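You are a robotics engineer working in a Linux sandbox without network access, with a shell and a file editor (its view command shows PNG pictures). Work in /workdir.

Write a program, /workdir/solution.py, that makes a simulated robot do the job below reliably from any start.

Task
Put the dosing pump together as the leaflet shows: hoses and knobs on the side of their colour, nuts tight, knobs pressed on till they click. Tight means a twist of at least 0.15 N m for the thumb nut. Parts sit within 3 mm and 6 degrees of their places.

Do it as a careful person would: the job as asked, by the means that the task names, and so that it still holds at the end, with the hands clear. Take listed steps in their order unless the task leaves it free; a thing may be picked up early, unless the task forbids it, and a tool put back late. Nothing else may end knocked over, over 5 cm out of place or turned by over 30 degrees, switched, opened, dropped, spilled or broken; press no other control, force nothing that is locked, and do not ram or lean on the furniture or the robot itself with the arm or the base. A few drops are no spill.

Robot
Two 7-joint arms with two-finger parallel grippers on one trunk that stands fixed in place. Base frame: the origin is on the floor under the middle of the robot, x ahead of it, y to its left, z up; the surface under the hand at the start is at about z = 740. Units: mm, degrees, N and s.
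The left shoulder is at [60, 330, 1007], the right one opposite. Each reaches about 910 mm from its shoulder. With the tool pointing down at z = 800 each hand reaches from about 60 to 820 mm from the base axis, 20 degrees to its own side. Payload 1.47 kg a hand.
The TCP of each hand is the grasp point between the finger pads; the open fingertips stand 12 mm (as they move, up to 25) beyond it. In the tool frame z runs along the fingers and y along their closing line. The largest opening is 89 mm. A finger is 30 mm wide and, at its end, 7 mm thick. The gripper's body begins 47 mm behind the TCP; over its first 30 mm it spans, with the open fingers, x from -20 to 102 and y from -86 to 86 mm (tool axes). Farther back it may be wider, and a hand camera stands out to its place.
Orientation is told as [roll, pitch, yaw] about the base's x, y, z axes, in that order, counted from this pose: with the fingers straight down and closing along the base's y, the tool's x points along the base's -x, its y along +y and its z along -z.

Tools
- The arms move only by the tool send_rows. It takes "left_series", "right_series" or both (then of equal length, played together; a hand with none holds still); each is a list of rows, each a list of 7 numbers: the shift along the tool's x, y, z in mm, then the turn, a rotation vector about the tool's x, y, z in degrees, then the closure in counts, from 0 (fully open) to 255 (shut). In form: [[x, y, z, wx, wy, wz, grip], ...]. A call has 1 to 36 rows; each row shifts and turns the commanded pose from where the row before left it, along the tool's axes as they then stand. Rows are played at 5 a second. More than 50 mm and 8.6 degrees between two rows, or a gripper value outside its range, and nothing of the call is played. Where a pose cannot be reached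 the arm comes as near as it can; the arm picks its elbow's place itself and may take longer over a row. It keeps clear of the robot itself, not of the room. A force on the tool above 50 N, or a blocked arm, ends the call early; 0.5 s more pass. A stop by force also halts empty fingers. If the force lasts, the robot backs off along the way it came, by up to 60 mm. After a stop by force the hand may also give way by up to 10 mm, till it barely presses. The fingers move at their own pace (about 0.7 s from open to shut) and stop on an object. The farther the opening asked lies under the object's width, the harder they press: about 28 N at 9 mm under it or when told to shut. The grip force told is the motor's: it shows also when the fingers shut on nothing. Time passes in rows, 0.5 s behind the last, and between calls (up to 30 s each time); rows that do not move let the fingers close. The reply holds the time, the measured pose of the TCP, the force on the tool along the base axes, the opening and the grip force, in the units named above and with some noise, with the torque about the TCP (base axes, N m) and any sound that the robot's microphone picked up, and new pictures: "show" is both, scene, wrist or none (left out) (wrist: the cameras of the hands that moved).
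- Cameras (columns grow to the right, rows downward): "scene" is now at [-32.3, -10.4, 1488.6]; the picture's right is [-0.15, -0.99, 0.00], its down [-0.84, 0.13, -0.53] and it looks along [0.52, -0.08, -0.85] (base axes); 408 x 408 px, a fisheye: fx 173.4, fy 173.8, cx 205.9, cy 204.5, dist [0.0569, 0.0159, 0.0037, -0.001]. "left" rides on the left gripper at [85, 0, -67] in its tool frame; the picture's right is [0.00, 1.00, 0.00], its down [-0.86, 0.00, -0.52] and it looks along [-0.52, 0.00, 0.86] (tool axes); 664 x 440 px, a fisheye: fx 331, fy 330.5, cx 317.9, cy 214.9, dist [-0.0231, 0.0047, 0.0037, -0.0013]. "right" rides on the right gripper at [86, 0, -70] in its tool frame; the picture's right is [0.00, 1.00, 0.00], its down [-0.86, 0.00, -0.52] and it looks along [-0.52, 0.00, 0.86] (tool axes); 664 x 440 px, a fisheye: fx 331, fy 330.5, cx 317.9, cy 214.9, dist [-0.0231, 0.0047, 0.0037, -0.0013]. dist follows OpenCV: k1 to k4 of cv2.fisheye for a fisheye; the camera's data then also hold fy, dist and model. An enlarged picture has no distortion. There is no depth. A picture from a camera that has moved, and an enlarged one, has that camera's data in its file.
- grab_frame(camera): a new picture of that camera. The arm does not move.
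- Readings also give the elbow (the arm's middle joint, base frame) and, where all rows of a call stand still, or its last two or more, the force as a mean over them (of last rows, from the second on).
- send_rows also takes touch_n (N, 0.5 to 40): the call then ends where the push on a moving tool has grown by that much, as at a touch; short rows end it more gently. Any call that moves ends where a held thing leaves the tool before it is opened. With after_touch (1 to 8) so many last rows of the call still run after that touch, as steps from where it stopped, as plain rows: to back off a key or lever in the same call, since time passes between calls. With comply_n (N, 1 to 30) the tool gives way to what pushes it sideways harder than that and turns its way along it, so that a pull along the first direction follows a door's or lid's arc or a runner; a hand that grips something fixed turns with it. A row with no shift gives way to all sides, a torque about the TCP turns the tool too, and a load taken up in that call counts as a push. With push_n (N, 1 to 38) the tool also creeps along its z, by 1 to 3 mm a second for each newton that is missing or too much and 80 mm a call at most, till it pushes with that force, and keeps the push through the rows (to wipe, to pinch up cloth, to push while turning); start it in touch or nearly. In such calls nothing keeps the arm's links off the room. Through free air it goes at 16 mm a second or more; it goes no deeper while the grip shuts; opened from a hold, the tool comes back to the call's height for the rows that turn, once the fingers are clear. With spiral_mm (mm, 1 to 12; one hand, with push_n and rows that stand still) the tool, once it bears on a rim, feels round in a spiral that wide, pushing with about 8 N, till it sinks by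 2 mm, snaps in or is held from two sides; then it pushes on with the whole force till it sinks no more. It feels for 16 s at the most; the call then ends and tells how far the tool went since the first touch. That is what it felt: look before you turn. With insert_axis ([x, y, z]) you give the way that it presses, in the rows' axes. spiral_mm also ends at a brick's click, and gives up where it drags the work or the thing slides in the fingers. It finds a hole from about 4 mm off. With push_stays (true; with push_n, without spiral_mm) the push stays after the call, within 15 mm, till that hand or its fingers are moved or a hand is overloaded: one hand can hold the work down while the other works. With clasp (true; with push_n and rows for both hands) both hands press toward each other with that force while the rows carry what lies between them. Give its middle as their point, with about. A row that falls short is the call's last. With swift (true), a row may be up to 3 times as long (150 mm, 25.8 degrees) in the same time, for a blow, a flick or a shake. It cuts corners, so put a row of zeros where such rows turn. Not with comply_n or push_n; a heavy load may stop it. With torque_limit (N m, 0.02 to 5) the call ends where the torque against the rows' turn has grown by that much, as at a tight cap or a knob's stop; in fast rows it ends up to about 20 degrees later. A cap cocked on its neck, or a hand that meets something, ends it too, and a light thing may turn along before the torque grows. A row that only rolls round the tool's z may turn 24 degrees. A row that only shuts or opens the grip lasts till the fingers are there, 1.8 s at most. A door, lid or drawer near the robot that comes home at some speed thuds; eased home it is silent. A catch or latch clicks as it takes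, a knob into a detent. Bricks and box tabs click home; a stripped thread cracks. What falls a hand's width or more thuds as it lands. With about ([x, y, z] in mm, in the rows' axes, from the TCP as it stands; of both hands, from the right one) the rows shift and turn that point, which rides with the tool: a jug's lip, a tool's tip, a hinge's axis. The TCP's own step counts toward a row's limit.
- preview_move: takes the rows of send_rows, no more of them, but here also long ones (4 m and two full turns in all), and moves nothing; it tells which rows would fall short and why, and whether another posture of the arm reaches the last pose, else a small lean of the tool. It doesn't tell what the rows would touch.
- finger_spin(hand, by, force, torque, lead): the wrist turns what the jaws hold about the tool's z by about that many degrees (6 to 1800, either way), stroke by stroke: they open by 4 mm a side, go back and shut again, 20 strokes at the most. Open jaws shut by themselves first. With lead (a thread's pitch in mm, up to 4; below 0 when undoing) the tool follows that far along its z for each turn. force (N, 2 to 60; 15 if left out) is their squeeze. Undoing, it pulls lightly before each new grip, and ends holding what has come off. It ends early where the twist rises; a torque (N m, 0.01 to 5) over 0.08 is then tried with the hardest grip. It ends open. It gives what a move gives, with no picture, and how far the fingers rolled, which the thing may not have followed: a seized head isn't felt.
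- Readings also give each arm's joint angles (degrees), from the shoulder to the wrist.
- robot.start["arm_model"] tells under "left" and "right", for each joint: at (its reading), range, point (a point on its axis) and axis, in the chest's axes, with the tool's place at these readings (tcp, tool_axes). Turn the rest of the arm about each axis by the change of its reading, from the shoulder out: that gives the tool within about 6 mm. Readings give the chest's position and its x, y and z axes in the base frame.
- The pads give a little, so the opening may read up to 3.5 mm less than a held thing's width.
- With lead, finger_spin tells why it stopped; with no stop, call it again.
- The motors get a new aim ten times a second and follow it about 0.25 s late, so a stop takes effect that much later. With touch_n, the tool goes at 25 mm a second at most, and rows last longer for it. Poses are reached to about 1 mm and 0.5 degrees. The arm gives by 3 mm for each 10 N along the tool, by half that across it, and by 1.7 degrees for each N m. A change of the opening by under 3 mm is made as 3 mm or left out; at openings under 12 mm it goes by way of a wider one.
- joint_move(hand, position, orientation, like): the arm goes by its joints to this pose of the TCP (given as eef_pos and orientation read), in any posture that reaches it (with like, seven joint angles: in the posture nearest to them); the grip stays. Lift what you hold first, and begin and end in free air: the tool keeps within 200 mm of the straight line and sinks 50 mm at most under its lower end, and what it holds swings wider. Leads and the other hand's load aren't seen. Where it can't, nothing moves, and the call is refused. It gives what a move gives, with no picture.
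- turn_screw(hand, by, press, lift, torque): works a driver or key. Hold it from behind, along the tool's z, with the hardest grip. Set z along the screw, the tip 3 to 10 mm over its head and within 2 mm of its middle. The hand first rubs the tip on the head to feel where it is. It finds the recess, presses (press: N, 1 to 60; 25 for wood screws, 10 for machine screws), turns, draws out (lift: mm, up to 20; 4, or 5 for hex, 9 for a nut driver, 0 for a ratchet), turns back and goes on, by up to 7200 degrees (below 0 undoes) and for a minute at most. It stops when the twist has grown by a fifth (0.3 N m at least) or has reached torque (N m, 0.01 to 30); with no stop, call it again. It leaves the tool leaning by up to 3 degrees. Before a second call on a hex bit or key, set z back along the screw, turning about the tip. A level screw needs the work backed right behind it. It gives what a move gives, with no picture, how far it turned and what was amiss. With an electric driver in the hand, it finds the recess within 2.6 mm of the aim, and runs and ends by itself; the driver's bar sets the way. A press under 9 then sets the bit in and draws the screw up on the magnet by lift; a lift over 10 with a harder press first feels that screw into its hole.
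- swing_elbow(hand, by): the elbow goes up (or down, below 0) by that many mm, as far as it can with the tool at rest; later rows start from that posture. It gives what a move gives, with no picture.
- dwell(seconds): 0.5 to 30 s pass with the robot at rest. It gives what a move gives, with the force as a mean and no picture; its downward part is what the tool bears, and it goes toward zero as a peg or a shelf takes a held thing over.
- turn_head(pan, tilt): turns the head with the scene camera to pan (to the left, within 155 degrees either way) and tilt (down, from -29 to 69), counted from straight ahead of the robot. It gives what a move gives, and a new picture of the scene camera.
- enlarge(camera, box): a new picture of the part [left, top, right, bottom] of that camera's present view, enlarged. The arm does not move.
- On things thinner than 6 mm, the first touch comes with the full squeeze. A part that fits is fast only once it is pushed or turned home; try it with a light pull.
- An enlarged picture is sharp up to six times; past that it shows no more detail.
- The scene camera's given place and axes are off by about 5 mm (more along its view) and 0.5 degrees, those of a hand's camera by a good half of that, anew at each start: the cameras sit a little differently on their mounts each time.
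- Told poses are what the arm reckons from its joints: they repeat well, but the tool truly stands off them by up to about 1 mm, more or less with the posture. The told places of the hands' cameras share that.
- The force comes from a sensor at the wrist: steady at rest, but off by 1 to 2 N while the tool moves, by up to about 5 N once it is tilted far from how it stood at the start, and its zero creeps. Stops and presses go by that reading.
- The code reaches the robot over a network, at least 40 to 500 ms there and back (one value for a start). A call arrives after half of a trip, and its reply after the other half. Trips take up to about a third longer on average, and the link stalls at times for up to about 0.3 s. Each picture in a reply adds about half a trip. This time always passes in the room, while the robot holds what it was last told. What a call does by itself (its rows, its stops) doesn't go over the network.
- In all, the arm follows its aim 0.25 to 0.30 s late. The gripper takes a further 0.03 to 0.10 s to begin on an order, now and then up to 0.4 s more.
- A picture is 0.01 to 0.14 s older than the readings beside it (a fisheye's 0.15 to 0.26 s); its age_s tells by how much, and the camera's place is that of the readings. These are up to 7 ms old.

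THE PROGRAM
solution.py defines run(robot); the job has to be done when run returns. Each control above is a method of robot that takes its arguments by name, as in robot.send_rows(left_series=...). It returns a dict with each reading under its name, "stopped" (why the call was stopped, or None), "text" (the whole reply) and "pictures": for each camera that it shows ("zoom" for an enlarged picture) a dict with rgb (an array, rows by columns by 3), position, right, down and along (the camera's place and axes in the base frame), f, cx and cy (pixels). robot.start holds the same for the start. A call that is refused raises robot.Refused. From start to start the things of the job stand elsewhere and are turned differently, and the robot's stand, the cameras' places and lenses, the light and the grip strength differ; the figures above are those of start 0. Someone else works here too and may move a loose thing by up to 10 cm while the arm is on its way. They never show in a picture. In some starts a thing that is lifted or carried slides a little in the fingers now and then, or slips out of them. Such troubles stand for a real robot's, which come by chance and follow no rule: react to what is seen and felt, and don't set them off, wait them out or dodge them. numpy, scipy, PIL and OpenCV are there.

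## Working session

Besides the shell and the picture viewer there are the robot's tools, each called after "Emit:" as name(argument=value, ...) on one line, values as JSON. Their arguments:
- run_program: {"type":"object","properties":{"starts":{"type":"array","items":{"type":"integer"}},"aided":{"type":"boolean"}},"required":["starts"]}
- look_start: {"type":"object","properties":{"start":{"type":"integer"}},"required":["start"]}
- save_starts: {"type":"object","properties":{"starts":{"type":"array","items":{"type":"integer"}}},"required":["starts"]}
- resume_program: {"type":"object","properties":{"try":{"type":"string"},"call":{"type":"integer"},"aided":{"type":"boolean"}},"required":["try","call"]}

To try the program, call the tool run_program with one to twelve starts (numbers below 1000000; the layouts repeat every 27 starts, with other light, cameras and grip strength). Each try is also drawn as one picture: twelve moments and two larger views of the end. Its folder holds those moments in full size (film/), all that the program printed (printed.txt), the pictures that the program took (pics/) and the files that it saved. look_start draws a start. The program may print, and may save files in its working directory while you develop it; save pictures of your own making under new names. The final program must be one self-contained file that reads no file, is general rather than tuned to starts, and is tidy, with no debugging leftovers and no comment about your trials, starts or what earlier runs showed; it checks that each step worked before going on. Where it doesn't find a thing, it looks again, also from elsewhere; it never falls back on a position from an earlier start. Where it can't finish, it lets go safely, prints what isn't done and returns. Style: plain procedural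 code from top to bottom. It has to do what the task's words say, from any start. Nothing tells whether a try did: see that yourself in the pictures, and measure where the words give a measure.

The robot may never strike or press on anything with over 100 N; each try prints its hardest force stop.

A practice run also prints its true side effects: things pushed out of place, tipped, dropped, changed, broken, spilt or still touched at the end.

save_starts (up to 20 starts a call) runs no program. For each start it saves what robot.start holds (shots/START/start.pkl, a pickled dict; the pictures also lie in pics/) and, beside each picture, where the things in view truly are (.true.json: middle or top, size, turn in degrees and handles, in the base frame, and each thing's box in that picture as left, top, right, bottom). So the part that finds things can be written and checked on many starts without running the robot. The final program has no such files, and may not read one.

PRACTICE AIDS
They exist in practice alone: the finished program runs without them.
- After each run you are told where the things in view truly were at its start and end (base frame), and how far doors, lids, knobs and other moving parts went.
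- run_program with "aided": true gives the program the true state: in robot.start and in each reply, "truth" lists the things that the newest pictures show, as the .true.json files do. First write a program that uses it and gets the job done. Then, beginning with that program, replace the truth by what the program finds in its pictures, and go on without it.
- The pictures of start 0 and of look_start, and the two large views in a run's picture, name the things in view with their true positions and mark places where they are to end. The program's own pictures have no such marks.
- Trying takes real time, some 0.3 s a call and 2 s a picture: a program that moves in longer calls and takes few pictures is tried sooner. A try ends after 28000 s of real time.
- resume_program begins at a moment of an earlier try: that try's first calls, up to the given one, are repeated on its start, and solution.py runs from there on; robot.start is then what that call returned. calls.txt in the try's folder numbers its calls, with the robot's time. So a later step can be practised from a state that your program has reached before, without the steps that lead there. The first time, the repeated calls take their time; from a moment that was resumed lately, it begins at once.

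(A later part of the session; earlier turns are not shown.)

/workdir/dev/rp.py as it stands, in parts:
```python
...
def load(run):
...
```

Emit:
run_program(starts=[146,148,149,150,151,152,153,154,155,156,157,160])

```text
start 146: the program ran to its end; ended at 999 s after 450 calls; force stops 0; side effects: none; picture: runs/032_start146/film.png
truly, at the start (base frame, mm): dosing pump middle [499.0, -37.0, 792.0], turned -164.0 degrees; pump rotor middle [529.0, 159.0, 756.0], turned -80.0 degrees; pump roller middle [497.0, 219.0, 753.0], turned -80.0 degrees; pump roller middle [547.0, 228.0, 753.0], turned -80.0 degrees; yellow pump hose middle [641.0, 195.0, 755.0], turned -80.0 degrees; pump cover middle [624.0, 308.0, 765.0], turned -80.0 degrees; pump rotor middle [527.0, -244.0, 756.0], turned -99.0 degrees; pump roller middle [497.0, -305.0, 753.0], turned -99.0 degrees; pump roller middle [547.0, -313.0, 753.0], turned -99.0 degrees; blue pump hose middle [641.0, -277.0, 755.0], turned -99.0 degrees; pump cover middle [625.0, -391.0, 765.0], turned -99.0 degrees; thumb nut middle [493.0, 269.0, 750.0], turned -80.0 degrees; yellow speed knob middle [519.0, 325.0, 753.0], turned -80.0 degrees; thumb nut middle [494.0, -355.0, 750.0], turned -99.0 degrees; blue speed knob middle [521.0, -410.0, 753.0], turned -99.0 degrees; brown detergent tray middle [579.0, 244.0, 746.0], turned -80.0 degrees
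truly, at the end (base frame, mm): dosing pump middle [496.0, -40.0, 792.0], turned -164.0 degrees; pump rotor middle [562.0, -52.0, 804.0], turned -165.0 degrees; pump roller middle [435.0, -90.0, 804.0], turned 136.0 degrees; pump roller middle [549.0, -55.0, 804.0], turned 132.0 degrees; yellow pump hose middle [559.0, -40.0, 803.0], turned -164.0 degrees; pump cover middle [449.0, -91.0, 813.0], turned -164.0 degrees; pump rotor middle [447.0, -86.0, 804.0], turned -164.0 degrees; pump roller middle [575.0, -48.0, 804.0], turned -86.0 degrees; pump roller middle [461.0, -82.0, 804.0], turned -84.0 degrees; blue pump hose middle [444.0, -74.0, 803.0], turned -164.0 degrees; pump cover middle [564.0, -57.0, 813.0], turned -163.0 degrees; thumb nut middle [447.0, -86.0, 840.0], turned -158.0 degrees; yellow speed knob middle [505.0, 27.0, 801.0], turned -103.0 degrees; thumb nut middle [562.0, -52.0, 840.0], turned -100.0 degrees; blue speed knob middle [453.0, 12.0, 801.0], turned 38.0 degrees; spray rose middle [540.0, -655.0, 754.0], turned -90.0 degrees
The pump is put together.

start 148: the program ran to its end; ended at 1180 s after 480 calls; force stops 0; side effects: none; picture: runs/032_start148/film.png
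truly, at the start (base frame, mm): dosing pump middle [561.0, -56.0, 792.0], turned 166.0 degrees; pump rotor middle [515.0, 170.0, 756.0], turned -90.0 degrees; pump roller middle [495.0, 235.0, 753.0], turned -90.0 degrees; pump roller middle [545.0, 235.0, 753.0], turned -90.0 degrees; yellow pump hose middle [632.0, 185.0, 755.0], turned -90.0 degrees; pump cover middle [635.0, 300.0, 765.0], turned -90.0 degrees; pump rotor middle [524.0, -246.0, 756.0], turned -96.0 degrees; pump roller middle [497.0, -308.0, 753.0], turned -96.0 degrees; pump roller middle [547.0, -313.0, 753.0], turned -96.0 degrees; blue pump hose middle [639.0, -273.0, 755.0], turned -96.0 degrees; pump cover middle [630.0, -388.0, 765.0], turned -96.0 degrees; thumb nut middle [500.0, 285.0, 750.0], turned -90.0 degrees; yellow speed knob middle [535.0, 335.0, 753.0], turned -90.0 degrees; thumb nut middle [497.0, -358.0, 750.0], turned -96.0 degrees; blue speed knob middle [527.0, -412.0, 753.0], turned -96.0 degrees; brown detergent tray middle [580.0, 245.0, 746.0], turned -90.0 degrees
truly, at the end (base frame, mm): dosing pump middle [556.0, -68.0, 792.0], turned 167.0 degrees; pump rotor middle [491.0, -83.0, 804.0], turned 167.0 degrees; pump roller middle [505.0, -86.0, 804.0], turned -82.0 degrees; pump roller middle [478.0, -80.0, 804.0], turned -83.0 degrees; yellow pump hose middle [610.0, -99.0, 803.0], turned 167.0 degrees; pump cover middle [488.0, -88.0, 813.0], turned 164.0 degrees; pump rotor middle [607.0, -111.0, 804.0], turned 167.0 degrees; pump roller middle [621.0, -114.0, 804.0], turned -110.0 degrees; pump roller middle [594.0, -108.0, 804.0], turned 70.0 degrees; blue pump hose middle [494.0, -71.0, 803.0], turned 167.0 degrees; pump cover middle [606.0, -116.0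, 813.0], turned 167.0 degrees; thumb nut middle [490.0, -83.0, 840.0], turned -167.0 degrees; yellow speed knob middle [596.0, -14.0, 801.0], turned -103.0 degrees; thumb nut middle [607.0, -111.0, 840.0], turned -96.0 degrees; blue speed knob middle [544.0, -1.0, 801.0], turned -49.0 degrees; spray rose middle [540.0, -655.0, 754.0], turned -90.0 degrees
The pump is put together.

start 149: the program ran to its end; ended at 975 s after 459 calls; force stops 0; side effects: none; picture: runs/032_start149/film.png
truly, at the start (base frame, mm): dosing pump middle [511.0, -89.0, 792.0], turned -19.0 degrees; pump rotor middle [515.0, 120.0, 756.0], turned -90.0 degrees; pump roller middle [495.0, 185.0, 753.0], turned -90.0 degrees; pump roller middle [545.0, 185.0, 753.0], turned -90.0 degrees; yellow pump hose middle [632.0, 135.0, 755.0], turned -90.0 degrees; pump cover middle [635.0, 250.0, 765.0], turned -90.0 degrees; pump rotor middle [527.0, -296.0, 756.0], turned -100.0 degrees; pump roller middle [496.0, -356.0, 753.0], turned -100.0 degrees; pump roller middle [546.0, -365.0, 753.0], turned -100.0 degrees; blue pump hose middle [640.0, -331.0, 755.0], turned -100.0 degrees; pump cover middle [623.0, -445.0, 765.0], turned -100.0 degrees; thumb nut middle [500.0, 235.0, 750.0], turned -90.0 degrees; yellow speed knob middle [535.0, 285.0, 753.0], turned -90.0 degrees; thumb nut middle [493.0, -407.0, 750.0], turned -100.0 degrees; blue speed knob middle [519.0, -462.0, 753.0], turned -100.0 degrees; brown detergent tray middle [580.0, 195.0, 746.0], turned -90.0 degrees
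truly, at the end (base frame, mm): dosing pump middle [511.0, -89.0, 792.0], turned -19.0 degrees; pump rotor middle [464.0, -41.0, 804.0], turned -20.0 degrees; pump roller middle [478.0, -45.0, 804.0], turned -89.0 degrees; pump roller middle [565.0, -75.0, 804.0], turned -87.0 degrees; yellow pump hose middle [460.0, -53.0, 803.0], turned -19.0 degrees; pump cover middle [579.0, -76.0, 813.0], turned -19.0 degrees; pump rotor middle [577.0, -80.0, 804.0], turned 159.0 degrees; pump roller middle [591.0, -84.0, 804.0], turned -120.0 degrees; pump roller middle [451.0, -35.0, 804.0], turned 61.0 degrees; blue pump hose middle [573.0, -91.0, 803.0], turned -19.0 degrees; pump cover middle [466.0, -37.0, 813.0], turned -19.0 degrees; thumb nut middle [577.0, -80.0, 840.0], turned -125.0 degrees; yellow speed knob middle [465.0, -138.0, 801.0], turned -130.0 degrees; thumb nut middle [464.0, -41.0, 840.0], turned -73.0 degrees; blue speed knob middle [516.0, -156.0, 801.0], turned -60.0 degrees; brown rinse aid tray middle [578.0, -381.0, 746.0], turned -100.0 degrees
A cover could not be taken where it was last seen.
The pump is put together.

start 150: the program ran to its end; ended at 982 s after 450 calls; force stops 0; side effects: none; picture: runs/032_start150/film.png
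truly, at the start (base frame, mm): dosing pump middle [652.0, 12.0, 792.0], turned 29.0 degrees; pump rotor middle [565.0, 220.0, 756.0], turned -90.0 degrees; pump roller middle [545.0, 285.0, 753.0], turned -90.0 degrees; pump roller middle [595.0, 285.0, 753.0], turned -90.0 degrees; yellow pump hose middle [682.0, 235.0, 755.0], turned -90.0 degrees; pump cover middle [685.0, 350.0, 765.0], turned -90.0 degrees; pump rotor middle [562.0, -216.0, 756.0], turned -87.0 degrees; pump roller middle [545.0, -282.0, 753.0], turned -87.0 degrees; pump roller middle [595.0, -280.0, 753.0], turned -87.0 degrees; blue pump hose middle [680.0, -226.0, 755.0], turned -87.0 degrees; pump cover middle [687.0, -341.0, 765.0], turned -87.0 degrees; thumb nut middle [550.0, 335.0, 750.0], turned -90.0 degrees; yellow speed knob middle [585.0, 385.0, 753.0], turned -90.0 degrees; thumb nut middle [552.0, -332.0, 750.0], turned -87.0 degrees; blue speed knob middle [589.0, -380.0, 753.0], turned -87.0 degrees; brown rinse aid tray middle [630.0, -288.0, 746.0], turned -87.0 degrees
truly, at the end (base frame, mm): dosing pump middle [649.0, 13.0, 792.0], turned 30.0 degrees; pump rotor middle [687.0, 68.0, 804.0], turned 29.0 degrees; pump roller middle [699.0, 75.0, 804.0], turned -60.0 degrees; pump roller middle [675.0, 62.0, 804.0], turned 116.0 degrees; yellow pump hose middle [589.0, -2.0, 803.0], turned 30.0 degrees; pump cover middle [685.0, 72.0, 813.0], turned 29.0 degrees; pump rotor middle [583.0, 9.0, 804.0], turned -150.0 degrees; pump roller middle [595.0, 17.0, 804.0], turned -58.0 degrees; pump roller middle [571.0, 3.0, 804.0], turned -58.0 degrees; blue pump hose middle [693.0, 58.0, 803.0], turned 29.0 degrees; pump cover middle [581.0, 14.0, 813.0], turned 30.0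 degrees; thumb nut middle [687.0, 69.0, 840.0], turned -140.0 degrees; yellow speed knob middle [657.0, -54.0, 801.0], turned -120.0 degrees; thumb nut middle [582.0, 9.0, 840.0], turned -53.0 degrees; blue speed knob middle [703.0, -28.0, 801.0], turned -77.0 degrees; spray rose middle [590.0, -605.0, 754.0], turned -90.0 degrees
The pump is put together.

start 151: the program ran to its end; ended at 1124 s after 483 calls; force stops 0; side effects: none; picture: runs/032_start151/film.png
truly, at the start (base frame, mm): dosing pump middle [541.0, -14.0, 792.0], turned 161.0 degrees; pump rotor middle [525.0, 221.0, 756.0], turned -85.0 degrees; pump roller middle [500.0, 284.0, 753.0], turned -85.0 degrees; pump roller middle [550.0, 288.0, 753.0], turned -85.0 degrees; yellow pump hose middle [641.0, 245.0, 755.0], turned -85.0 degrees; pump cover middle [635.0, 360.0, 765.0], turned -85.0 degrees; pump rotor middle [533.0, -212.0, 756.0], turned -99.0 degrees; pump roller middle [503.0, -273.0, 753.0], turned -99.0 degrees; pump roller middle [552.0, -281.0, 753.0], turned -99.0 degrees; blue pump hose middle [646.0, -246.0, 755.0], turned -99.0 degrees; pump cover middle [631.0, -360.0, 765.0], turned -99.0 degrees; thumb nut middle [501.0, 334.0, 750.0], turned -85.0 degrees; yellow speed knob middle [532.0, 387.0, 753.0], turned -85.0 degrees; thumb nut middle [500.0, -324.0, 750.0], turned -99.0 degrees; blue speed knob middle [527.0, -379.0, 753.0], turned -99.0 degrees; brown detergent tray middle [584.0, 301.0, 746.0], turned -85.0 degrees
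truly, at the end (base frame, mm): dosing pump middle [538.0, -17.0, 792.0], turned 163.0 degrees; pump rotor middle [472.0, -28.0, 804.0], turned -17.0 degrees; pump roller middle [486.0, -31.0, 804.0], turned -102.0 degrees; pump roller middle [573.0, -59.0, 804.0], turned -102.0 degrees; yellow pump hose middle [590.0, -51.0, 803.0], turned 163.0 degrees; pump cover middle [471.0, -32.0, 813.0], turned 163.0 degrees; pump rotor middle [586.0, -63.0, 804.0], turned 163.0 degrees; pump roller middle [599.0, -66.0, 804.0], turned -117.0 degrees; pump roller middle [459.0, -23.0, 804.0], turned 62.0 degrees; blue pump hose middle [476.0, -16.0, 803.0], turned 163.0 degrees; pump cover middle [585.0, -68.0, 813.0], turned 164.0 degrees; thumb nut middle [472.0, -28.0, 840.0], turned -158.0 degrees; yellow speed knob middle [582.0, 34.0, 801.0], turned -102.0 degrees; thumb nut middle [587.0, -63.0, 840.0], turned -93.0 degrees; blue speed knob middle [531.0, 50.0, 801.0], turned -78.0 degrees; spray rose middle [540.0, -605.0, 754.0], turned -90.0 degrees
A nut could not be taken where it was last seen.
The pump is put together.

start 152: the program ran to its end; ended at 1025 s after 449 calls; force stops 0; side effects: none; picture: runs/032_start152/film.png
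truly, at the start (base frame, mm): dosing pump middle [591.0, -80.0, 792.0], turned 16.0 degrees; pump rotor middle [565.0, 124.0, 756.0], turned -91.0 degrees; pump roller middle [546.0, 190.0, 753.0], turned -91.0 degrees; pump roller middle [596.0, 189.0, 753.0], turned -91.0 degrees; yellow pump hose middle [682.0, 137.0, 755.0], turned -91.0 degrees; pump cover middle [688.0, 252.0, 765.0], turned -91.0 degrees; pump rotor middle [559.0, -314.0, 756.0], turned -87.0 degrees; pump roller middle [543.0, -380.0, 753.0], turned -87.0 degrees; pump roller middle [593.0, -377.0, 753.0], turned -87.0 degrees; blue pump hose middle [677.0, -322.0, 755.0], turned -87.0 degrees; pump cover middle [686.0, -436.0, 765.0], turned -87.0 degrees; thumb nut middle [552.0, 240.0, 750.0], turned -91.0 degrees; yellow speed knob middle [588.0, 289.0, 753.0], turned -91.0 degrees; thumb nut middle [551.0, -430.0, 750.0], turned -87.0 degrees; blue speed knob middle [589.0, -477.0, 753.0], turned -87.0 degrees; brown detergent tray middle [631.0, 198.0, 746.0], turned -91.0 degrees
truly, at the end (base frame, mm): dosing pump middle [591.0, -80.0, 792.0], turned 15.0 degrees; pump rotor middle [641.0, -35.0, 804.0], turned -164.0 degrees; pump roller middle [512.0, -71.0, 804.0], turned 125.0 degrees; pump roller middle [628.0, -39.0, 804.0], turned 127.0 degrees; yellow pump hose middle [529.0, -79.0, 803.0], turned 15.0 degrees; pump cover middle [524.0, -63.0, 813.0], turned 15.0 degrees; pump rotor middle [525.0, -67.0, 804.0], turned -164.0 degrees; pump roller middle [654.0, -32.0, 804.0], turned -69.0 degrees; pump roller middle [538.0, -63.0, 804.0], turned -70.0 degrees; blue pump hose middle [645.0, -47.0, 803.0], turned 15.0 degrees; pump cover middle [639.0, -31.0, 813.0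], turned 18.0 degrees; thumb nut middle [525.0, -67.0, 840.0], turned -129.0 degrees; yellow speed knob middle [582.0, -147.0, 801.0], turned -146.0 degrees; thumb nut middle [641.0, -35.0, 840.0], turned -51.0 degrees; blue speed knob middle [634.0, -132.0, 801.0], turned -51.0 degrees; brown rinse aid tray middle [628.0, -385.0, 746.0], turned -87.0 degrees
The pump is put together.

start 153: the program ran to its end; ended at 976 s after 476 calls; force stops 0; side effects: none; picture: runs/032_start153/film.png
truly, at the start (base frame, mm): dosing pump middle [697.0, -44.0, 792.0], turned -103.0 degrees; pump rotor middle [611.0, 189.0, 756.0], turned -98.0 degrees; pump roller middle [600.0, 256.0, 753.0], turned -98.0 degrees; pump roller middle [649.0, 249.0, 753.0], turned -98.0 degrees; yellow pump hose middle [729.0, 188.0, 755.0], turned -98.0 degrees; pump cover middle [747.0, 302.0, 765.0], turned -98.0 degrees; pump rotor middle [615.0, -250.0, 756.0], turned -90.0 degrees; pump roller middle [595.0, -315.0, 753.0], turned -90.0 degrees; pump roller middle [645.0, -315.0, 753.0], turned -90.0 degrees; blue pump hose middle [732.0, -265.0, 755.0], turned -90.0 degrees; pump cover middle [735.0, -380.0, 765.0], turned -90.0 degrees; thumb nut middle [611.0, 305.0, 750.0], turned -98.0 degrees; yellow speed knob middle [653.0, 350.0, 753.0], turned -98.0 degrees; thumb nut middle [600.0, -365.0, 750.0], turned -90.0 degrees; blue speed knob middle [635.0, -415.0, 753.0], turned -90.0 degrees; brown rinse aid tray middle [680.0, -325.0, 746.0], turned -90.0 degrees
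truly, at the end (base frame, mm): dosing pump middle [642.0, -27.0, 792.0], turned -104.0 degrees; pump rotor middle [686.0, 24.0, 804.0], turned 77.0 degrees; pump roller middle [689.0, 37.0, 804.0], turned -22.0 degrees; pump roller middle [683.0, 10.0, 804.0], turned 157.0 degrees; yellow pump hose middle [674.0, 28.0, 803.0], turned -104.0 degrees; pump cover middle [690.0, 23.0, 813.0], turned -104.0 degrees; pump rotor middle [657.0, -92.0, 804.0], turned -104.0 degrees; pump roller middle [661.0, -78.0, 804.0], turned -14.0 degrees; pump roller middle [654.0, -105.0, 804.0], turned 166.0 degrees; blue pump hose middle [645.0, -89.0, 803.0], turned -104.0 degrees; pump cover middle [661.0, -93.0, 813.0], turned -104.0 degrees; thumb nut middle [686.0, 24.0, 840.0], turned -156.0 degrees; yellow speed knob middle [589.0, 15.0, 801.0], turned -142.0 degrees; thumb nut middle [656.0, -92.0, 840.0], turned -69.0 degrees; blue speed knob middle [575.0, -38.0, 801.0], turned -54.0 degrees; spray rose middle [640.0, -655.0, 754.0], turned -90.0 degrees
A rotor could not be taken where it was last seen.
The pump is put together.

start 154: the program ran to its end; ended at 1018 s after 460 calls; force stops 0; side effects: none; picture: runs/032_start154/film.png
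truly, at the start (base frame, mm): dosing pump middle [591.0, -146.0, 792.0], turned 164.0 degrees; pump rotor middle [568.0, 81.0, 756.0], turned -93.0 degrees; pump roller middle [552.0, 147.0, 753.0], turned -93.0 degrees; pump roller middle [602.0, 145.0, 753.0], turned -93.0 degrees; yellow pump hose middle [686.0, 90.0, 755.0], turned -93.0 degrees; pump cover middle [695.0, 205.0, 765.0], turned -93.0 degrees; pump rotor middle [578.0, -359.0, 756.0], turned -99.0 degrees; pump roller middle [549.0, -420.0, 753.0], turned -99.0 degrees; pump roller middle [598.0, -428.0, 753.0], turned -99.0 degrees; blue pump hose middle [692.0, -392.0, 755.0], turned -99.0 degrees; pump cover middle [677.0, -506.0, 765.0], turned -99.0 degrees; thumb nut middle [559.0, 197.0, 750.0], turned -93.0 degrees; yellow speed knob middle [597.0, 245.0, 753.0], turned -93.0 degrees; thumb nut middle [546.0, -470.0, 750.0], turned -99.0 degrees; blue speed knob middle [573.0, -525.0, 753.0], turned -99.0 degrees; brown detergent tray middle [637.0, 153.0, 746.0], turned -93.0 degrees
truly, at the end (base frame, mm): dosing pump middle [586.0, -149.0, 792.0], turned 166.0 degrees; pump rotor middle [637.0, -192.0, 804.0], turned 166.0 degrees; pump roller middle [624.0, -189.0, 804.0], turned 174.0 degrees; pump roller middle [508.0, -160.0, 804.0], turned -81.0 degrees; yellow pump hose middle [640.0, -180.0, 803.0], turned 166.0 degrees; pump cover middle [519.0, -168.0, 813.0], turned 164.0 degrees; pump rotor middle [521.0, -164.0, 804.0], turned 166.0 degrees; pump roller middle [535.0, -168.0, 804.0], turned -92.0 degrees; pump roller middle [650.0, -196.0, 804.0], turned -91.0 degrees; blue pump hose middle [524.0, -152.0, 803.0], turned 166.0 degrees; pump cover middle [636.0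, -197.0, 813.0], turned 166.0 degrees; thumb nut middle [520.0, -164.0, 840.0], turned -142.0 degrees; yellow speed knob middle [627.0, -95.0, 801.0], turned -147.0 degrees; thumb nut middle [637.0, -193.0, 840.0], turned -70.0 degrees; blue speed knob middle [574.0, -83.0, 801.0], turned -51.0 degrees; brown rinse aid tray middle [631.0, -443.0, 746.0], turned -99.0 degrees
The pump is put together.

start 155: the program ran to its end; ended at 969 s after 463 calls; force stops 0; side effects: none; picture: runs/032_start155/film.png
truly, at the start (base frame, mm): dosing pump middle [510.0, -88.0, 792.0], turned -82.0 degrees; pump rotor middle [519.0, 127.0, 756.0], turned -92.0 degrees; pump roller middle [501.0, 192.0, 753.0], turned -92.0 degrees; pump roller middle [551.0, 191.0, 753.0], turned -92.0 degrees; yellow pump hose middle [637.0, 138.0, 755.0], turned -92.0 degrees; pump cover middle [643.0, 253.0, 765.0], turned -92.0 degrees; pump rotor middle [510.0, -308.0, 756.0], turned -85.0 degrees; pump roller middle [496.0, -375.0, 753.0], turned -85.0 degrees; pump roller middle [546.0, -370.0, 753.0], turned -85.0 degrees; blue pump hose middle [628.0, -312.0, 755.0], turned -85.0 degrees; pump cover middle [642.0, -426.0, 765.0], turned -85.0 degrees; thumb nut middle [508.0, 242.0, 750.0], turned -92.0 degrees; yellow speed knob middle [544.0, 291.0, 753.0], turned -92.0 degrees; thumb nut middle [506.0, -424.0, 750.0], turned -85.0 degrees; blue speed knob middle [546.0, -471.0, 753.0], turned -85.0 degrees; brown detergent tray middle [586.0, 200.0, 746.0], turned -92.0 degrees
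truly, at the end (base frame, mm): dosing pump middle [510.0, -88.0, 792.0], turned -82.0 degrees; pump rotor middle [548.0, -143.0, 804.0], turned -84.0 degrees; pump roller middle [547.0, -129.0, 804.0], turned -58.0 degrees; pump roller middle [533.0, -38.0, 804.0], turned -160.0 degrees; yellow pump hose middle [519.0, -26.0, 803.0], turned -82.0 degrees; pump cover middle [536.0, -22.0, 813.0], turned -79.0 degrees; pump rotor middle [531.0, -24.0, 804.0], turned 101.0 degrees; pump roller middle [550.0, -157.0, 804.0], turned -171.0 degrees; pump roller middle [528.0, -10.0, 804.0], turned 12.0 degrees; blue pump hose middle [536.0, -144.0, 803.0], turned -82.0 degrees; pump cover middle [554.0, -142.0, 813.0], turned -82.0 degrees; thumb nut middle [531.0, -24.0, 840.0], turned -110.0 degrees; yellow speed knob middle [445.0, -70.0, 801.0], turned -154.0 degrees; thumb nut middle [548.0, -143.0, 840.0], turned -61.0 degrees; blue speed knob middle [452.0, -123.0, 801.0], turned -66.0 degrees; brown rinse aid tray middle [582.0, -377.0, 746.0], turned -85.0 degrees
A roller could not be taken where it was last seen.
The pump is put together.

start 156: the program ran to its end; ended at 1085 s after 467 calls; force stops 0; side effects: none; picture: runs/032_start156/film.png
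truly, at the start (base frame, mm): dosing pump middle [534.0, 53.0, 792.0], turned 174.0 degrees; pump rotor middle [528.0, 266.0, 756.0], turned -84.0 degrees; pump roller middle [501.0, 328.0, 753.0], turned -84.0 degrees; pump roller middle [551.0, 334.0, 753.0], turned -84.0 degrees; yellow pump hose middle [643.0, 293.0, 755.0], turned -84.0 degrees; pump cover middle [634.0, 408.0, 765.0], turned -84.0 degrees; pump rotor middle [521.0, -162.0, 756.0], turned -91.0 degrees; pump roller middle [500.0, -227.0, 753.0], turned -91.0 degrees; pump roller middle [550.0, -228.0, 753.0], turned -91.0 degrees; blue pump hose middle [638.0, -180.0, 755.0], turned -91.0 degrees; pump cover middle [638.0, -295.0, 765.0], turned -91.0 degrees; thumb nut middle [501.0, 378.0, 750.0], turned -84.0 degrees; yellow speed knob middle [531.0, 432.0, 753.0], turned -84.0 degrees; thumb nut middle [504.0, -277.0, 750.0], turned -91.0 degrees; blue speed knob middle [538.0, -328.0, 753.0], turned -91.0 degrees; brown rinse aid tray middle [585.0, -239.0, 746.0], turned -91.0 degrees
truly, at the end (base frame, mm): dosing pump middle [532.0, 52.0, 792.0], turned 174.0 degrees; pump rotor middle [470.0, 29.0, 804.0], turned -6.0 degrees; pump roller middle [603.0, 15.0, 804.0], turned -72.0 degrees; pump roller middle [484.0, 28.0, 804.0], turned -89.0 degrees; yellow pump hose middle [590.0, 28.0, 803.0], turned 174.0 degrees; pump cover middle [468.0, 24.0, 813.0], turned 174.0 degrees; pump rotor middle [589.0, 16.0, 804.0], turned -3.0 degrees; pump roller middle [456.0, 31.0, 804.0], turned 62.0 degrees; pump roller middle [575.0, 16.0, 804.0], turned 58.0 degrees; blue pump hose middle [471.0, 41.0, 803.0], turned 174.0 degrees; pump cover middle [588.0, 10.0, 813.0], turned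 176.0 degrees; thumb nut middle [469.0, 29.0, 840.0], turned -146.0 degrees; yellow speed knob middle [566.0, 111.0, 801.0], turned -110.0 degrees; thumb nut middle [589.0, 16.0, 840.0], turned -76.0 degrees; blue speed knob middle [512.0, 117.0, 801.0], turned -56.0 degrees; spray rose middle [540.0, -555.0, 754.0], turned -90.0 degrees
A cover slipped out of the fingers.
The pump is put together.

start 157: the program ran to its end; ended at 1140 s after 450 calls; force stops 0; side effects: none; picture: runs/032_start157/film.png
truly, at the start (base frame, mm): dosing pump middle [567.0, 51.0, 792.0], turned 76.0 degrees; pump rotor middle [561.0, 281.0, 756.0], turned -94.0 degrees; pump roller middle [545.0, 347.0, 753.0], turned -94.0 degrees; pump roller middle [595.0, 344.0, 753.0], turned -94.0 degrees; yellow pump hose middle [679.0, 289.0, 755.0], turned -94.0 degrees; pump cover middle [689.0, 403.0, 765.0], turned -94.0 degrees; pump rotor middle [565.0, -150.0, 756.0], turned -90.0 degrees; pump roller middle [545.0, -215.0, 753.0], turned -90.0 degrees; pump roller middle [595.0, -215.0, 753.0], turned -90.0 degrees; blue pump hose middle [682.0, -165.0, 755.0], turned -90.0 degrees; pump cover middle [685.0, -280.0, 765.0], turned -90.0 degrees; thumb nut middle [553.0, 397.0, 750.0], turned -94.0 degrees; yellow speed knob middle [591.0, 445.0, 753.0], turned -94.0 degrees; thumb nut middle [550.0, -265.0, 750.0], turned -90.0 degrees; blue speed knob middle [585.0, -315.0, 753.0], turned -90.0 degrees; brown detergent tray middle [631.0, 352.0, 746.0], turned -94.0 degrees
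truly, at the end (base frame, mm): dosing pump middle [563.0, 51.0, 792.0], turned 75.0 degrees; pump rotor middle [519.0, 1.0, 804.0], turned -105.0 degrees; pump roller middle [516.0, -13.0, 804.0], turned 161.0 degrees; pump roller middle [546.0, 103.0, 804.0], turned 116.0 degrees; yellow pump hose middle [531.0, -2.0, 803.0], turned 75.0 degrees; pump cover middle [513.0, 2.0, 813.0], turned 77.0 degrees; pump rotor middle [550.0, 116.0, 804.0], turned 72.0 degrees; pump roller middle [523.0, 14.0, 804.0], turned -36.0 degrees; pump roller middle [555.0, 130.0, 804.0], turned -35.0 degrees; blue pump hose middle [562.0, 113.0, 803.0], turned 75.0 degrees; pump cover middle [545.0, 118.0, 813.0], turned 76.0 degrees; thumb nut middle [550.0, 116.0, 840.0], turned -162.0 degrees; yellow speed knob middle [616.0, 9.0, 801.0], turned -137.0 degrees; thumb nut middle [519.0, 1.0, 840.0], turned -51.0 degrees; blue speed knob middle [630.0, 61.0, 801.0], turned -75.0 degrees; spray rose middle [590.0, -555.0, 754.0], turned -90.0 degrees
The pump is put together.

start 160: the program ran to its end; ended at 956 s after 466 calls; force stops 0; side effects: none; picture: runs/032_start160/film.png
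truly, at the start (base frame, mm): dosing pump middle [669.0, 69.0, 792.0], turned 31.0 degrees; pump rotor middle [665.0, 270.0, 756.0], turned -90.0 degrees; pump roller middle [645.0, 335.0, 753.0], turned -90.0 degrees; pump roller middle [695.0, 335.0, 753.0], turned -90.0 degrees; yellow pump hose middle [782.0, 285.0, 755.0], turned -90.0 degrees; pump cover middle [785.0, 400.0, 765.0], turned -90.0 degrees; pump rotor middle [670.0, -155.0, 756.0], turned -93.0 degrees; pump roller middle [646.0, -219.0, 753.0], turned -93.0 degrees; pump roller middle [696.0, -222.0, 753.0], turned -93.0 degrees; blue pump hose middle [786.0, -177.0, 755.0], turned -93.0 degrees; pump cover middle [782.0, -292.0, 765.0], turned -93.0 degrees; yellow speed knob middle [685.0, 435.0, 753.0], turned -90.0 degrees; thumb nut middle [648.0, -269.0, 750.0], turned -93.0 degrees; blue speed knob middle [680.0, -321.0, 753.0], turned -93.0 degrees; new cartridge middle [685.0, -710.0, 764.0], turned -90.0 degrees; swirl ring middle [690.0, -630.0, 754.0], turned -90.0 degrees
truly, at the end (base frame, mm): dosing pump middle [584.0, 36.0, 792.0], turned 31.0 degrees; pump rotor middle [620.0, 93.0, 804.0], turned 31.0 degrees; pump roller middle [608.0, 85.0, 804.0], turned 121.0 degrees; yellow pump hose middle [524.0, 21.0, 803.0], turned 31.0 degrees; pump cover middle [618.0, 97.0, 813.0], turned 29.0 degrees; pump rotor middle [517.0, 32.0, 804.0], turned -149.0 degrees; pump roller middle [529.0, 39.0, 804.0], turned -82.0 degrees; pump roller middle [505.0, 25.0, 804.0], turned -63.0 degrees; blue pump hose middle [626.0, 82.0, 803.0], turned 31.0 degrees; pump cover middle [514.0, 35.0, 813.0], turned 33.0 degrees; yellow speed knob middle [592.0, -31.0, 801.0], turned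 -119.0 degrees; thumb nut middle [517.0, 31.0, 840.0], turned -60.0 degrees; blue speed knob middle [639.0, -3.0, 801.0], turned -83.0 degrees; spray rose middle [690.0, -555.0, 754.0], turned -90.0 degrees
The pump is put together.
```

```bash
cd /workdir; cat > dev/chk032.py <<'EOF'
import numpy as np
# pump; R rotor, r roller, Y/B hose, C cover, N nut, y/b knob : x y z turn
D={146:"496 -40 -164|R 562 -52 804 -165|r 435 -90 804|r 549 -55 804|Y 559 -40 803 -164|C 449 -91 813 -164|R 447 -86 804 -164|r 575 -48 804|r 461 -82 804|B 444 -74 803 -164|C 564 -57 813 -163|N 447 -86 840|y 505 27 801|N 562 -52 840|b 453 12 801",
148:"556 -68 167|R 491 -83 804 167|r 505 -86 804|r 478 -80 804|Y 610 -99 803 167|C 488 -88 813 164|R 607 -111 804 167|r 621 -114 804|r 594 -108 804|B 494 -71 803 167|C 606 -116 813 167|N 490 -83 840|y 596 -14 801|N 607 -111 840|b 544 -1 801",
149:"511 -89 -19|R 464 -41 804 -20|r 478 -45 804|r 565 -75 804|Y 460 -53 803 -19|C 579 -76 813 -19|R 577 -80 804 159|r 591 -84 804|r 451 -35 804|B 573 -91 803 -19|C 466 -37 813 -19|N 577 -80 840|y 465 -138 801|N 464 -41 840|b 516 -156 801",
150:"649 13 30|R 687 68 804 29|r 699 75 804|r 675 62 804|Y 589 -2 803 30|C 685 72 813 29|R 583 9 804 -150|r 595 17 804|r 571 3 804|B 693 58 803 29|C 581 14 813 30|N 687 69 840|y 657 -54 801|N 582 9 840|b 703 -28 801",
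151:"538 -17 163|R 472 -28 804 -17|r 486 -31 804|r 573 -59 804|Y 590 -51 803 163|C 471 -32 813 163|R 586 -63 804 163|r 599 -66 804|r 459 -23 804|B 476 -16 803 163|C 585 -68 813 164|N 472 -28 840|y 582 34 801|N 587 -63 840|b 531 50 801",
152:"591 -80 15|R 641 -35 804 -164|r 512 -71 804|r 628 -39 804|Y 529 -79 803 15|C 524 -63 813 15|R 525 -67 804 -164|r 654 -32 804|r 538 -63 804|B 645 -47 803 15|C 639 -31 813 18|N 525 -67 840|y 582 -147 801|N 641 -35 840|b 634 -132 801",
153:"642 -27 -104|R 686 24 804 77|r 689 37 804|r 683 10 804|Y 674 28 803 -104|C 690 23 813 -104|R 657 -92 804 -104|r 661 -78 804|r 654 -105 804|B 645 -89 803 -104|C 661 -93 813 -104|N 686 24 840|y 589 15 801|N 656 -92 840|b 575 -38 801",
154:"586 -149 166|R 637 -192 804 166|r 624 -189 804|r 508 -160 804|Y 640 -180 803 166|C 519 -168 813 164|R 521 -164 804 166|r 535 -168 804|r 650 -196 804|B 524 -152 803 166|C 636 -197 813 166|N 520 -164 840|y 627 -95 801|N 637 -193 840|b 574 -83 801",
155:"510 -88 -82|R 548 -143 804 -84|r 547 -129 804|r 533 -38 804|Y 519 -26 803 -82|C 536 -22 813 -79|R 531 -24 804 101|r 550 -157 804|r 528 -10 804|B 536 -144 803 -82|C 554 -142 813 -82|N 531 -24 840|y 445 -70 801|N 548 -143 840|b 452 -123 801",
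156:"532 52 174|R 470 29 804 -6|r 603 15 804|r 484 28 804|Y 590 28 803 174|C 468 24 813 174|R 589 16 804 -3|r 456 31 804|r 575 16 804|B 471 41 803 174|C 588 10 813 176|N 469 29 840|y 566 111 801|N 589 16 840|b 512 117 801",
157:"563 51 75|R 519 1 804 -105|r 516 -13 804|r 546 103 804|Y 531 -2 803 75|C 513 2 813 77|R 550 116 804 72|r 523 14 804|r 555 130 804|B 562 113 803 75|C 545 118 813 76|N 550 116 840|y 616 9 801|N 519 1 840|b 630 61 801",
160:"584 36 31|R 620 93 804 31|r 608 85 804|Y 524 21 803 31|C 618 97 813 29|R 517 32 804 -149|r 529 39 804|r 505 25 804|B 626 82 803 31|C 514 35 813 33|y 592 -31 801|N 517 31 840|b 639 -3 801"}
G={'R':([(60,30),(-60,30)],804),'r':([(46,30),(74,30),(-46,30),(-74,30)],804),'Y':([(-60,17.7)],803),'B':([(60,17.7)],803),
   'C':([(60,35),(-60,35)],813),'N':([(60,30),(-60,30)],840),'y':([(-27,-62)],801),'b':([(27,-62)],801)}
for s,t in D.items():
    p,*parts=t.split('|'); px,py,a=map(float,p.split()); c,n=np.cos(np.radians(a)),np.sin(np.radians(a)); worst=(0,''); ang=(0,''); used=set()
    for q in parts:
        k,*v=q.split(); v=list(map(float,v)); x,y=c*(v[0]-px)+n*(v[1]-py),-n*(v[0]-px)+c*(v[1]-py)
        d,g=min((np.linalg.norm([x-gx,y-gy,v[2]-G[k][1]]),(gx,gy)) for gx,gy in G[k][0]); used.add((k,g)); worst=max(worst,(round(d,1),k))
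        if len(v)>3: m=180 if k=='R' else 360; ang=max(ang,(abs((v[3]-a+m/2)%m-m/2),k))
    print(s,'listed',len(parts),'distinct seats',len(used),'worst mm',*worst,'worst deg',*ang)
EOF
python dev/chk032.py; ls runs/032_start160 runs/032_start160/film
```

```text
146 listed 14 distinct seats 14 worst mm 2.0 r worst deg 1.0 R
148 listed 14 distinct seats 14 worst mm 1.8 C worst deg 3.0 C
149 listed 14 distinct seats 14 worst mm 1.6 r worst deg 2.0 R
150 listed 14 distinct seats 14 worst mm 2.0 C worst deg 1.0 R
151 listed 14 distinct seats 14 worst mm 1.7 r worst deg 1.0 C
152 listed 14 distinct seats 14 worst mm 1.3 b worst deg 3.0 C
153 listed 14 distinct seats 14 worst mm 1.4 r worst deg 1.0 R
154 listed 14 distinct seats 14 worst mm 1.4 r worst deg 2.0 C
155 listed 14 distinct seats 14 worst mm 1.7 C worst deg 3.0 R
156 listed 14 distinct seats 14 worst mm 1.4 r worst deg 3.0 R
157 listed 14 distinct seats 14 worst mm 1.8 r worst deg 3.0 R
160 listed 12 distinct seats 12 worst mm 1.4 r worst deg 2.0 C
runs/032_start160:
calls.txt
film
film.png
pics
printed.txt
solution.py

runs/032_start160/film:
00_0s.png
01_23s.png
02_60s.png
03_93s.png
04_143s.png
05_180s.png
06_256s.png
07_318s.png
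08_440s.png
09_632s.png
10_869s.png
11_956s.png
```

View /workdir/runs/032_start160/film.png

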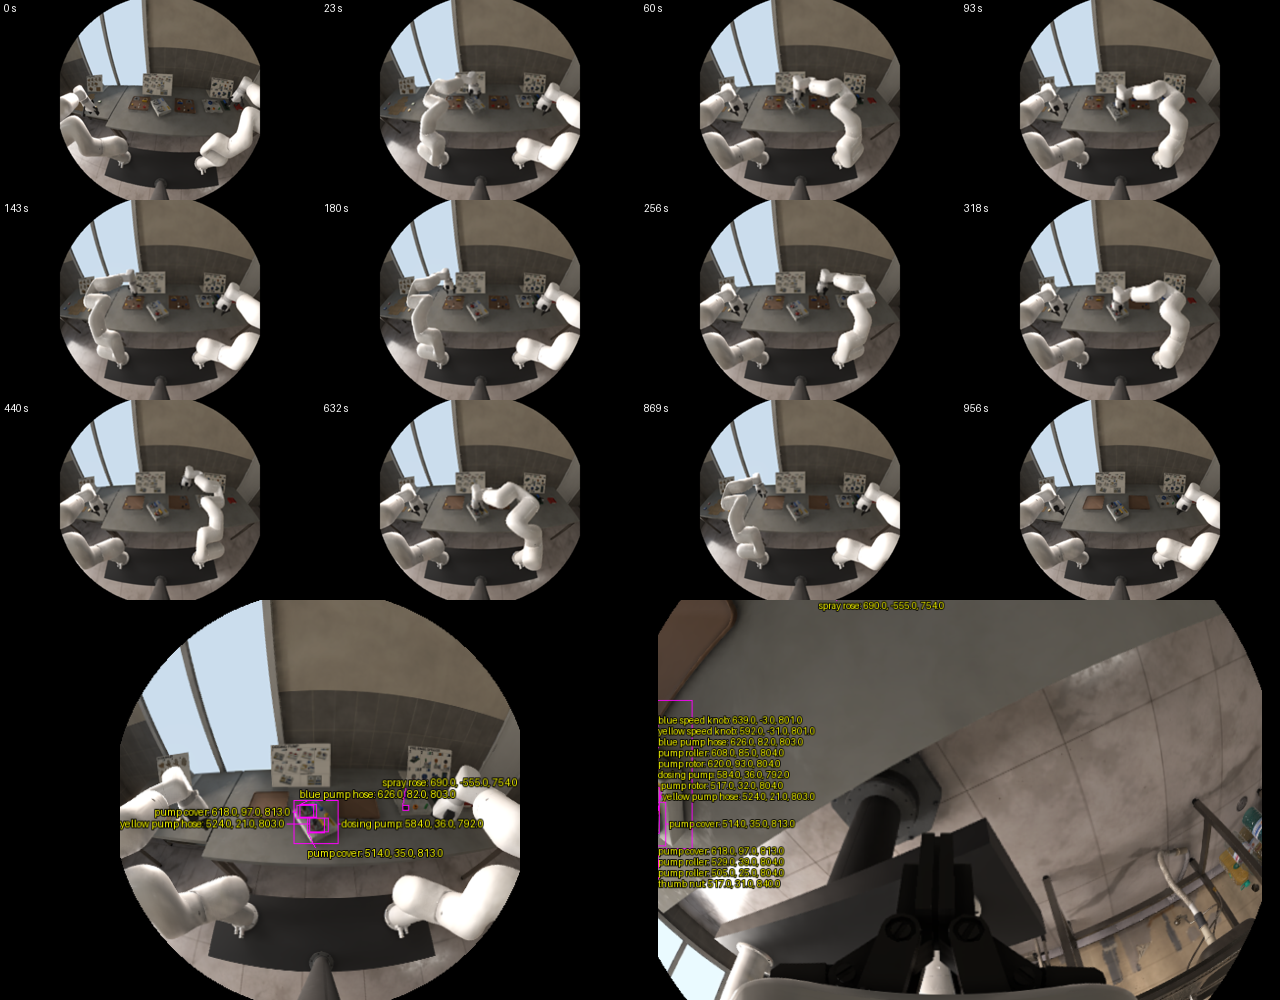

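```bash
cd /workdir; ls runs/032_start160/pics | tail -6; ls runs/032_start160/pics | wc -l; python - <<'EOF'
import glob,cv2,numpy as np,re
ims=[]
fs=sorted(glob.glob('/workdir/runs/032_start160/pics/*.png'))
print(len(fs),fs[-3:])
calls=[l.split() for l in open('/workdir/runs/032_start160/calls.txt')]
print(sum(c[-1]=='enlarge' for c in calls))
for f in (fs[-2],fs[-6],fs[-9]):
    im=cv2.resize(cv2.imread(f),(600,600)); cv2.putText(im,f[-14:],(5,590),0,.6,(0,255,255),1); ims.append(im)
cv2.imwrite('/workdir/v.png',np.hstack(ims))
EOF
```

```text
499_zoom.json
499_zoom.png
508_zoom.json
508_zoom.png
509_zoom.json
509_zoom.png
244
122 ['/workdir/runs/032_start160/pics/499_zoom.png', '/workdir/runs/032_start160/pics/508_zoom.png', '/workdir/runs/032_start160/pics/509_zoom.png']
118
```

View /workdir/v.png

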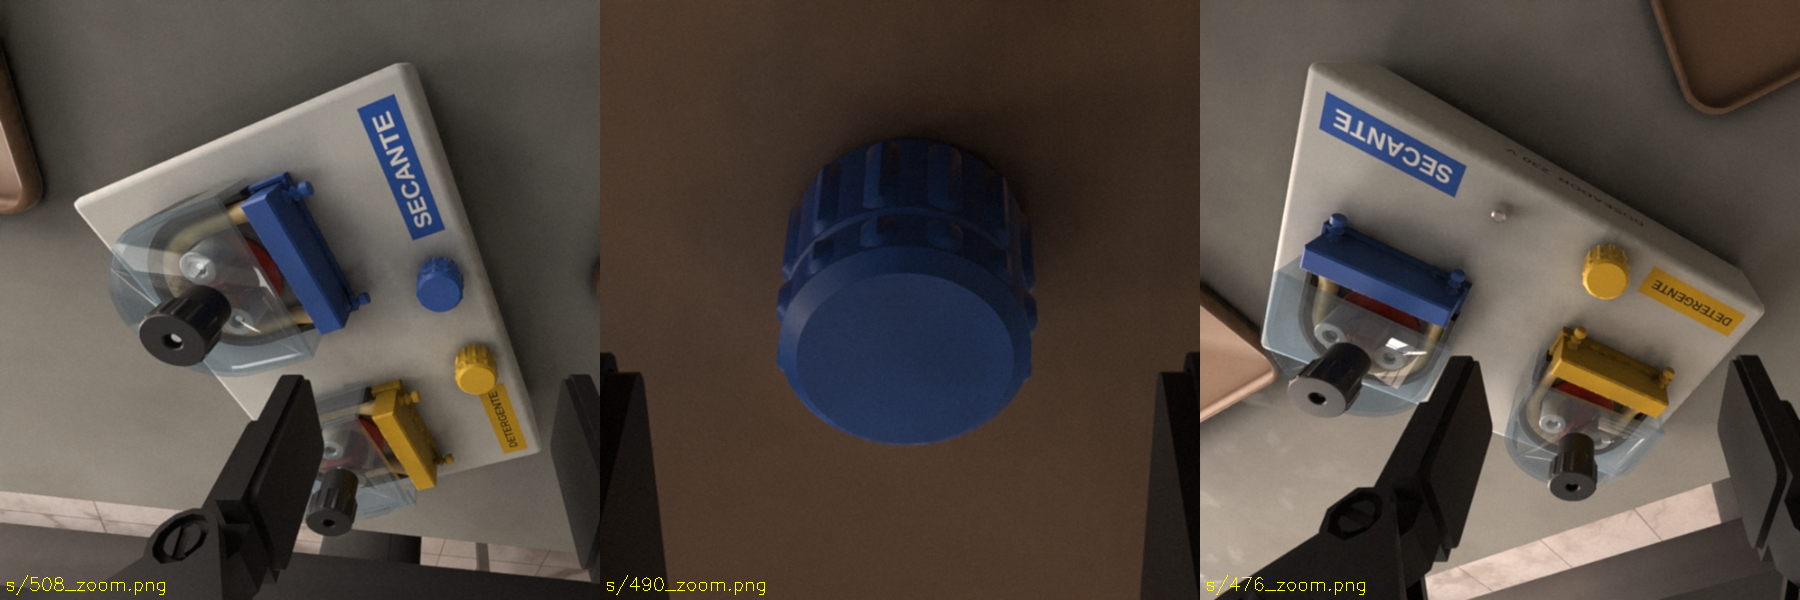

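```bash
cd /workdir; cat > dev/ev.py <<'EOF'
import glob,cv2,numpy as np,json,sys
rows=[]
for run in sys.argv[1:]:
    fs=sorted(glob.glob(f'/workdir/runs/{run}/pics/*_zoom.png'))
    meta=[json.load(open(f[:-3]+'json')) for f in fs]
    wide=[i for i,m in enumerate(meta) if m['position'][2]>1100 and m['position'][2]<1140 and m['f']<min(x['f'] for x in meta)*1.3]
    late=[i for i in wide if i>18]
    print(run,[fs[i][-12:-9] for i in wide])
    picks=[j for i in late[-1:] for j in (i-1,i)]
    for j in picks:
        im=cv2.resize(cv2.imread(fs[j]),(380,380),interpolation=cv2.INTER_AREA); cv2.putText(im,run[-3:]+' '+fs[j][-12:-9],(5,372),0,.6,(0,255,255),1); rows.append(im)
n=len(rows)//2
cv2.imwrite('/workdir/v.png',np.vstack([np.hstack(rows[0::2]),np.hstack(rows[1::2])]))
EOF
python dev/ev.py 032_start149 032_start151 032_start153 032_start155 032_start156
```

```text
032_start149 []
032_start151 []
032_start153 []
032_start155 ['009', '029', '034', '058', '221']
032_start156 []
```

View /workdir/v.png

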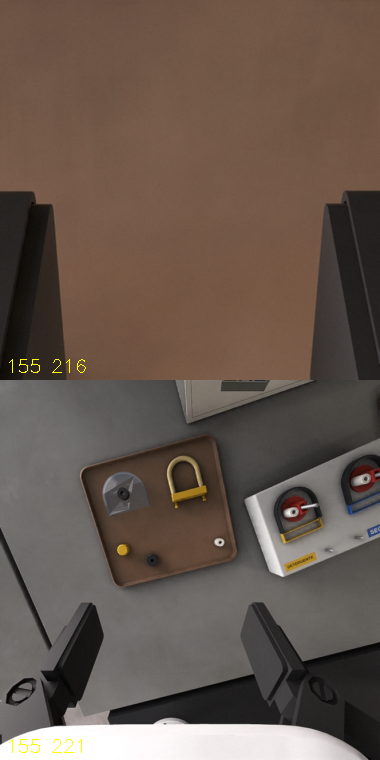

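```bash
cd /workdir; sed -i "s/ and m\['f'\]<min(x\['f'\] for x in meta)\*1.3//; s/m\['position'\]\[2\]>1100 and m\['position'\]\[2\]<1140/abs(m['position'][2]-1120)<9/; s/late\[-1:\]/late[:1]/" dev/ev.py; python dev/ev.py 032_start149 032_start151 032_start153 032_start156
```

```text
032_start149 ['009', '029', '034', '054', '306']
032_start151 ['009', '030', '035', '056', '406']
032_start153 ['009', '028', '033', '053', '073', '085']
032_start156 ['009', '030', '035', '056', '342']
```

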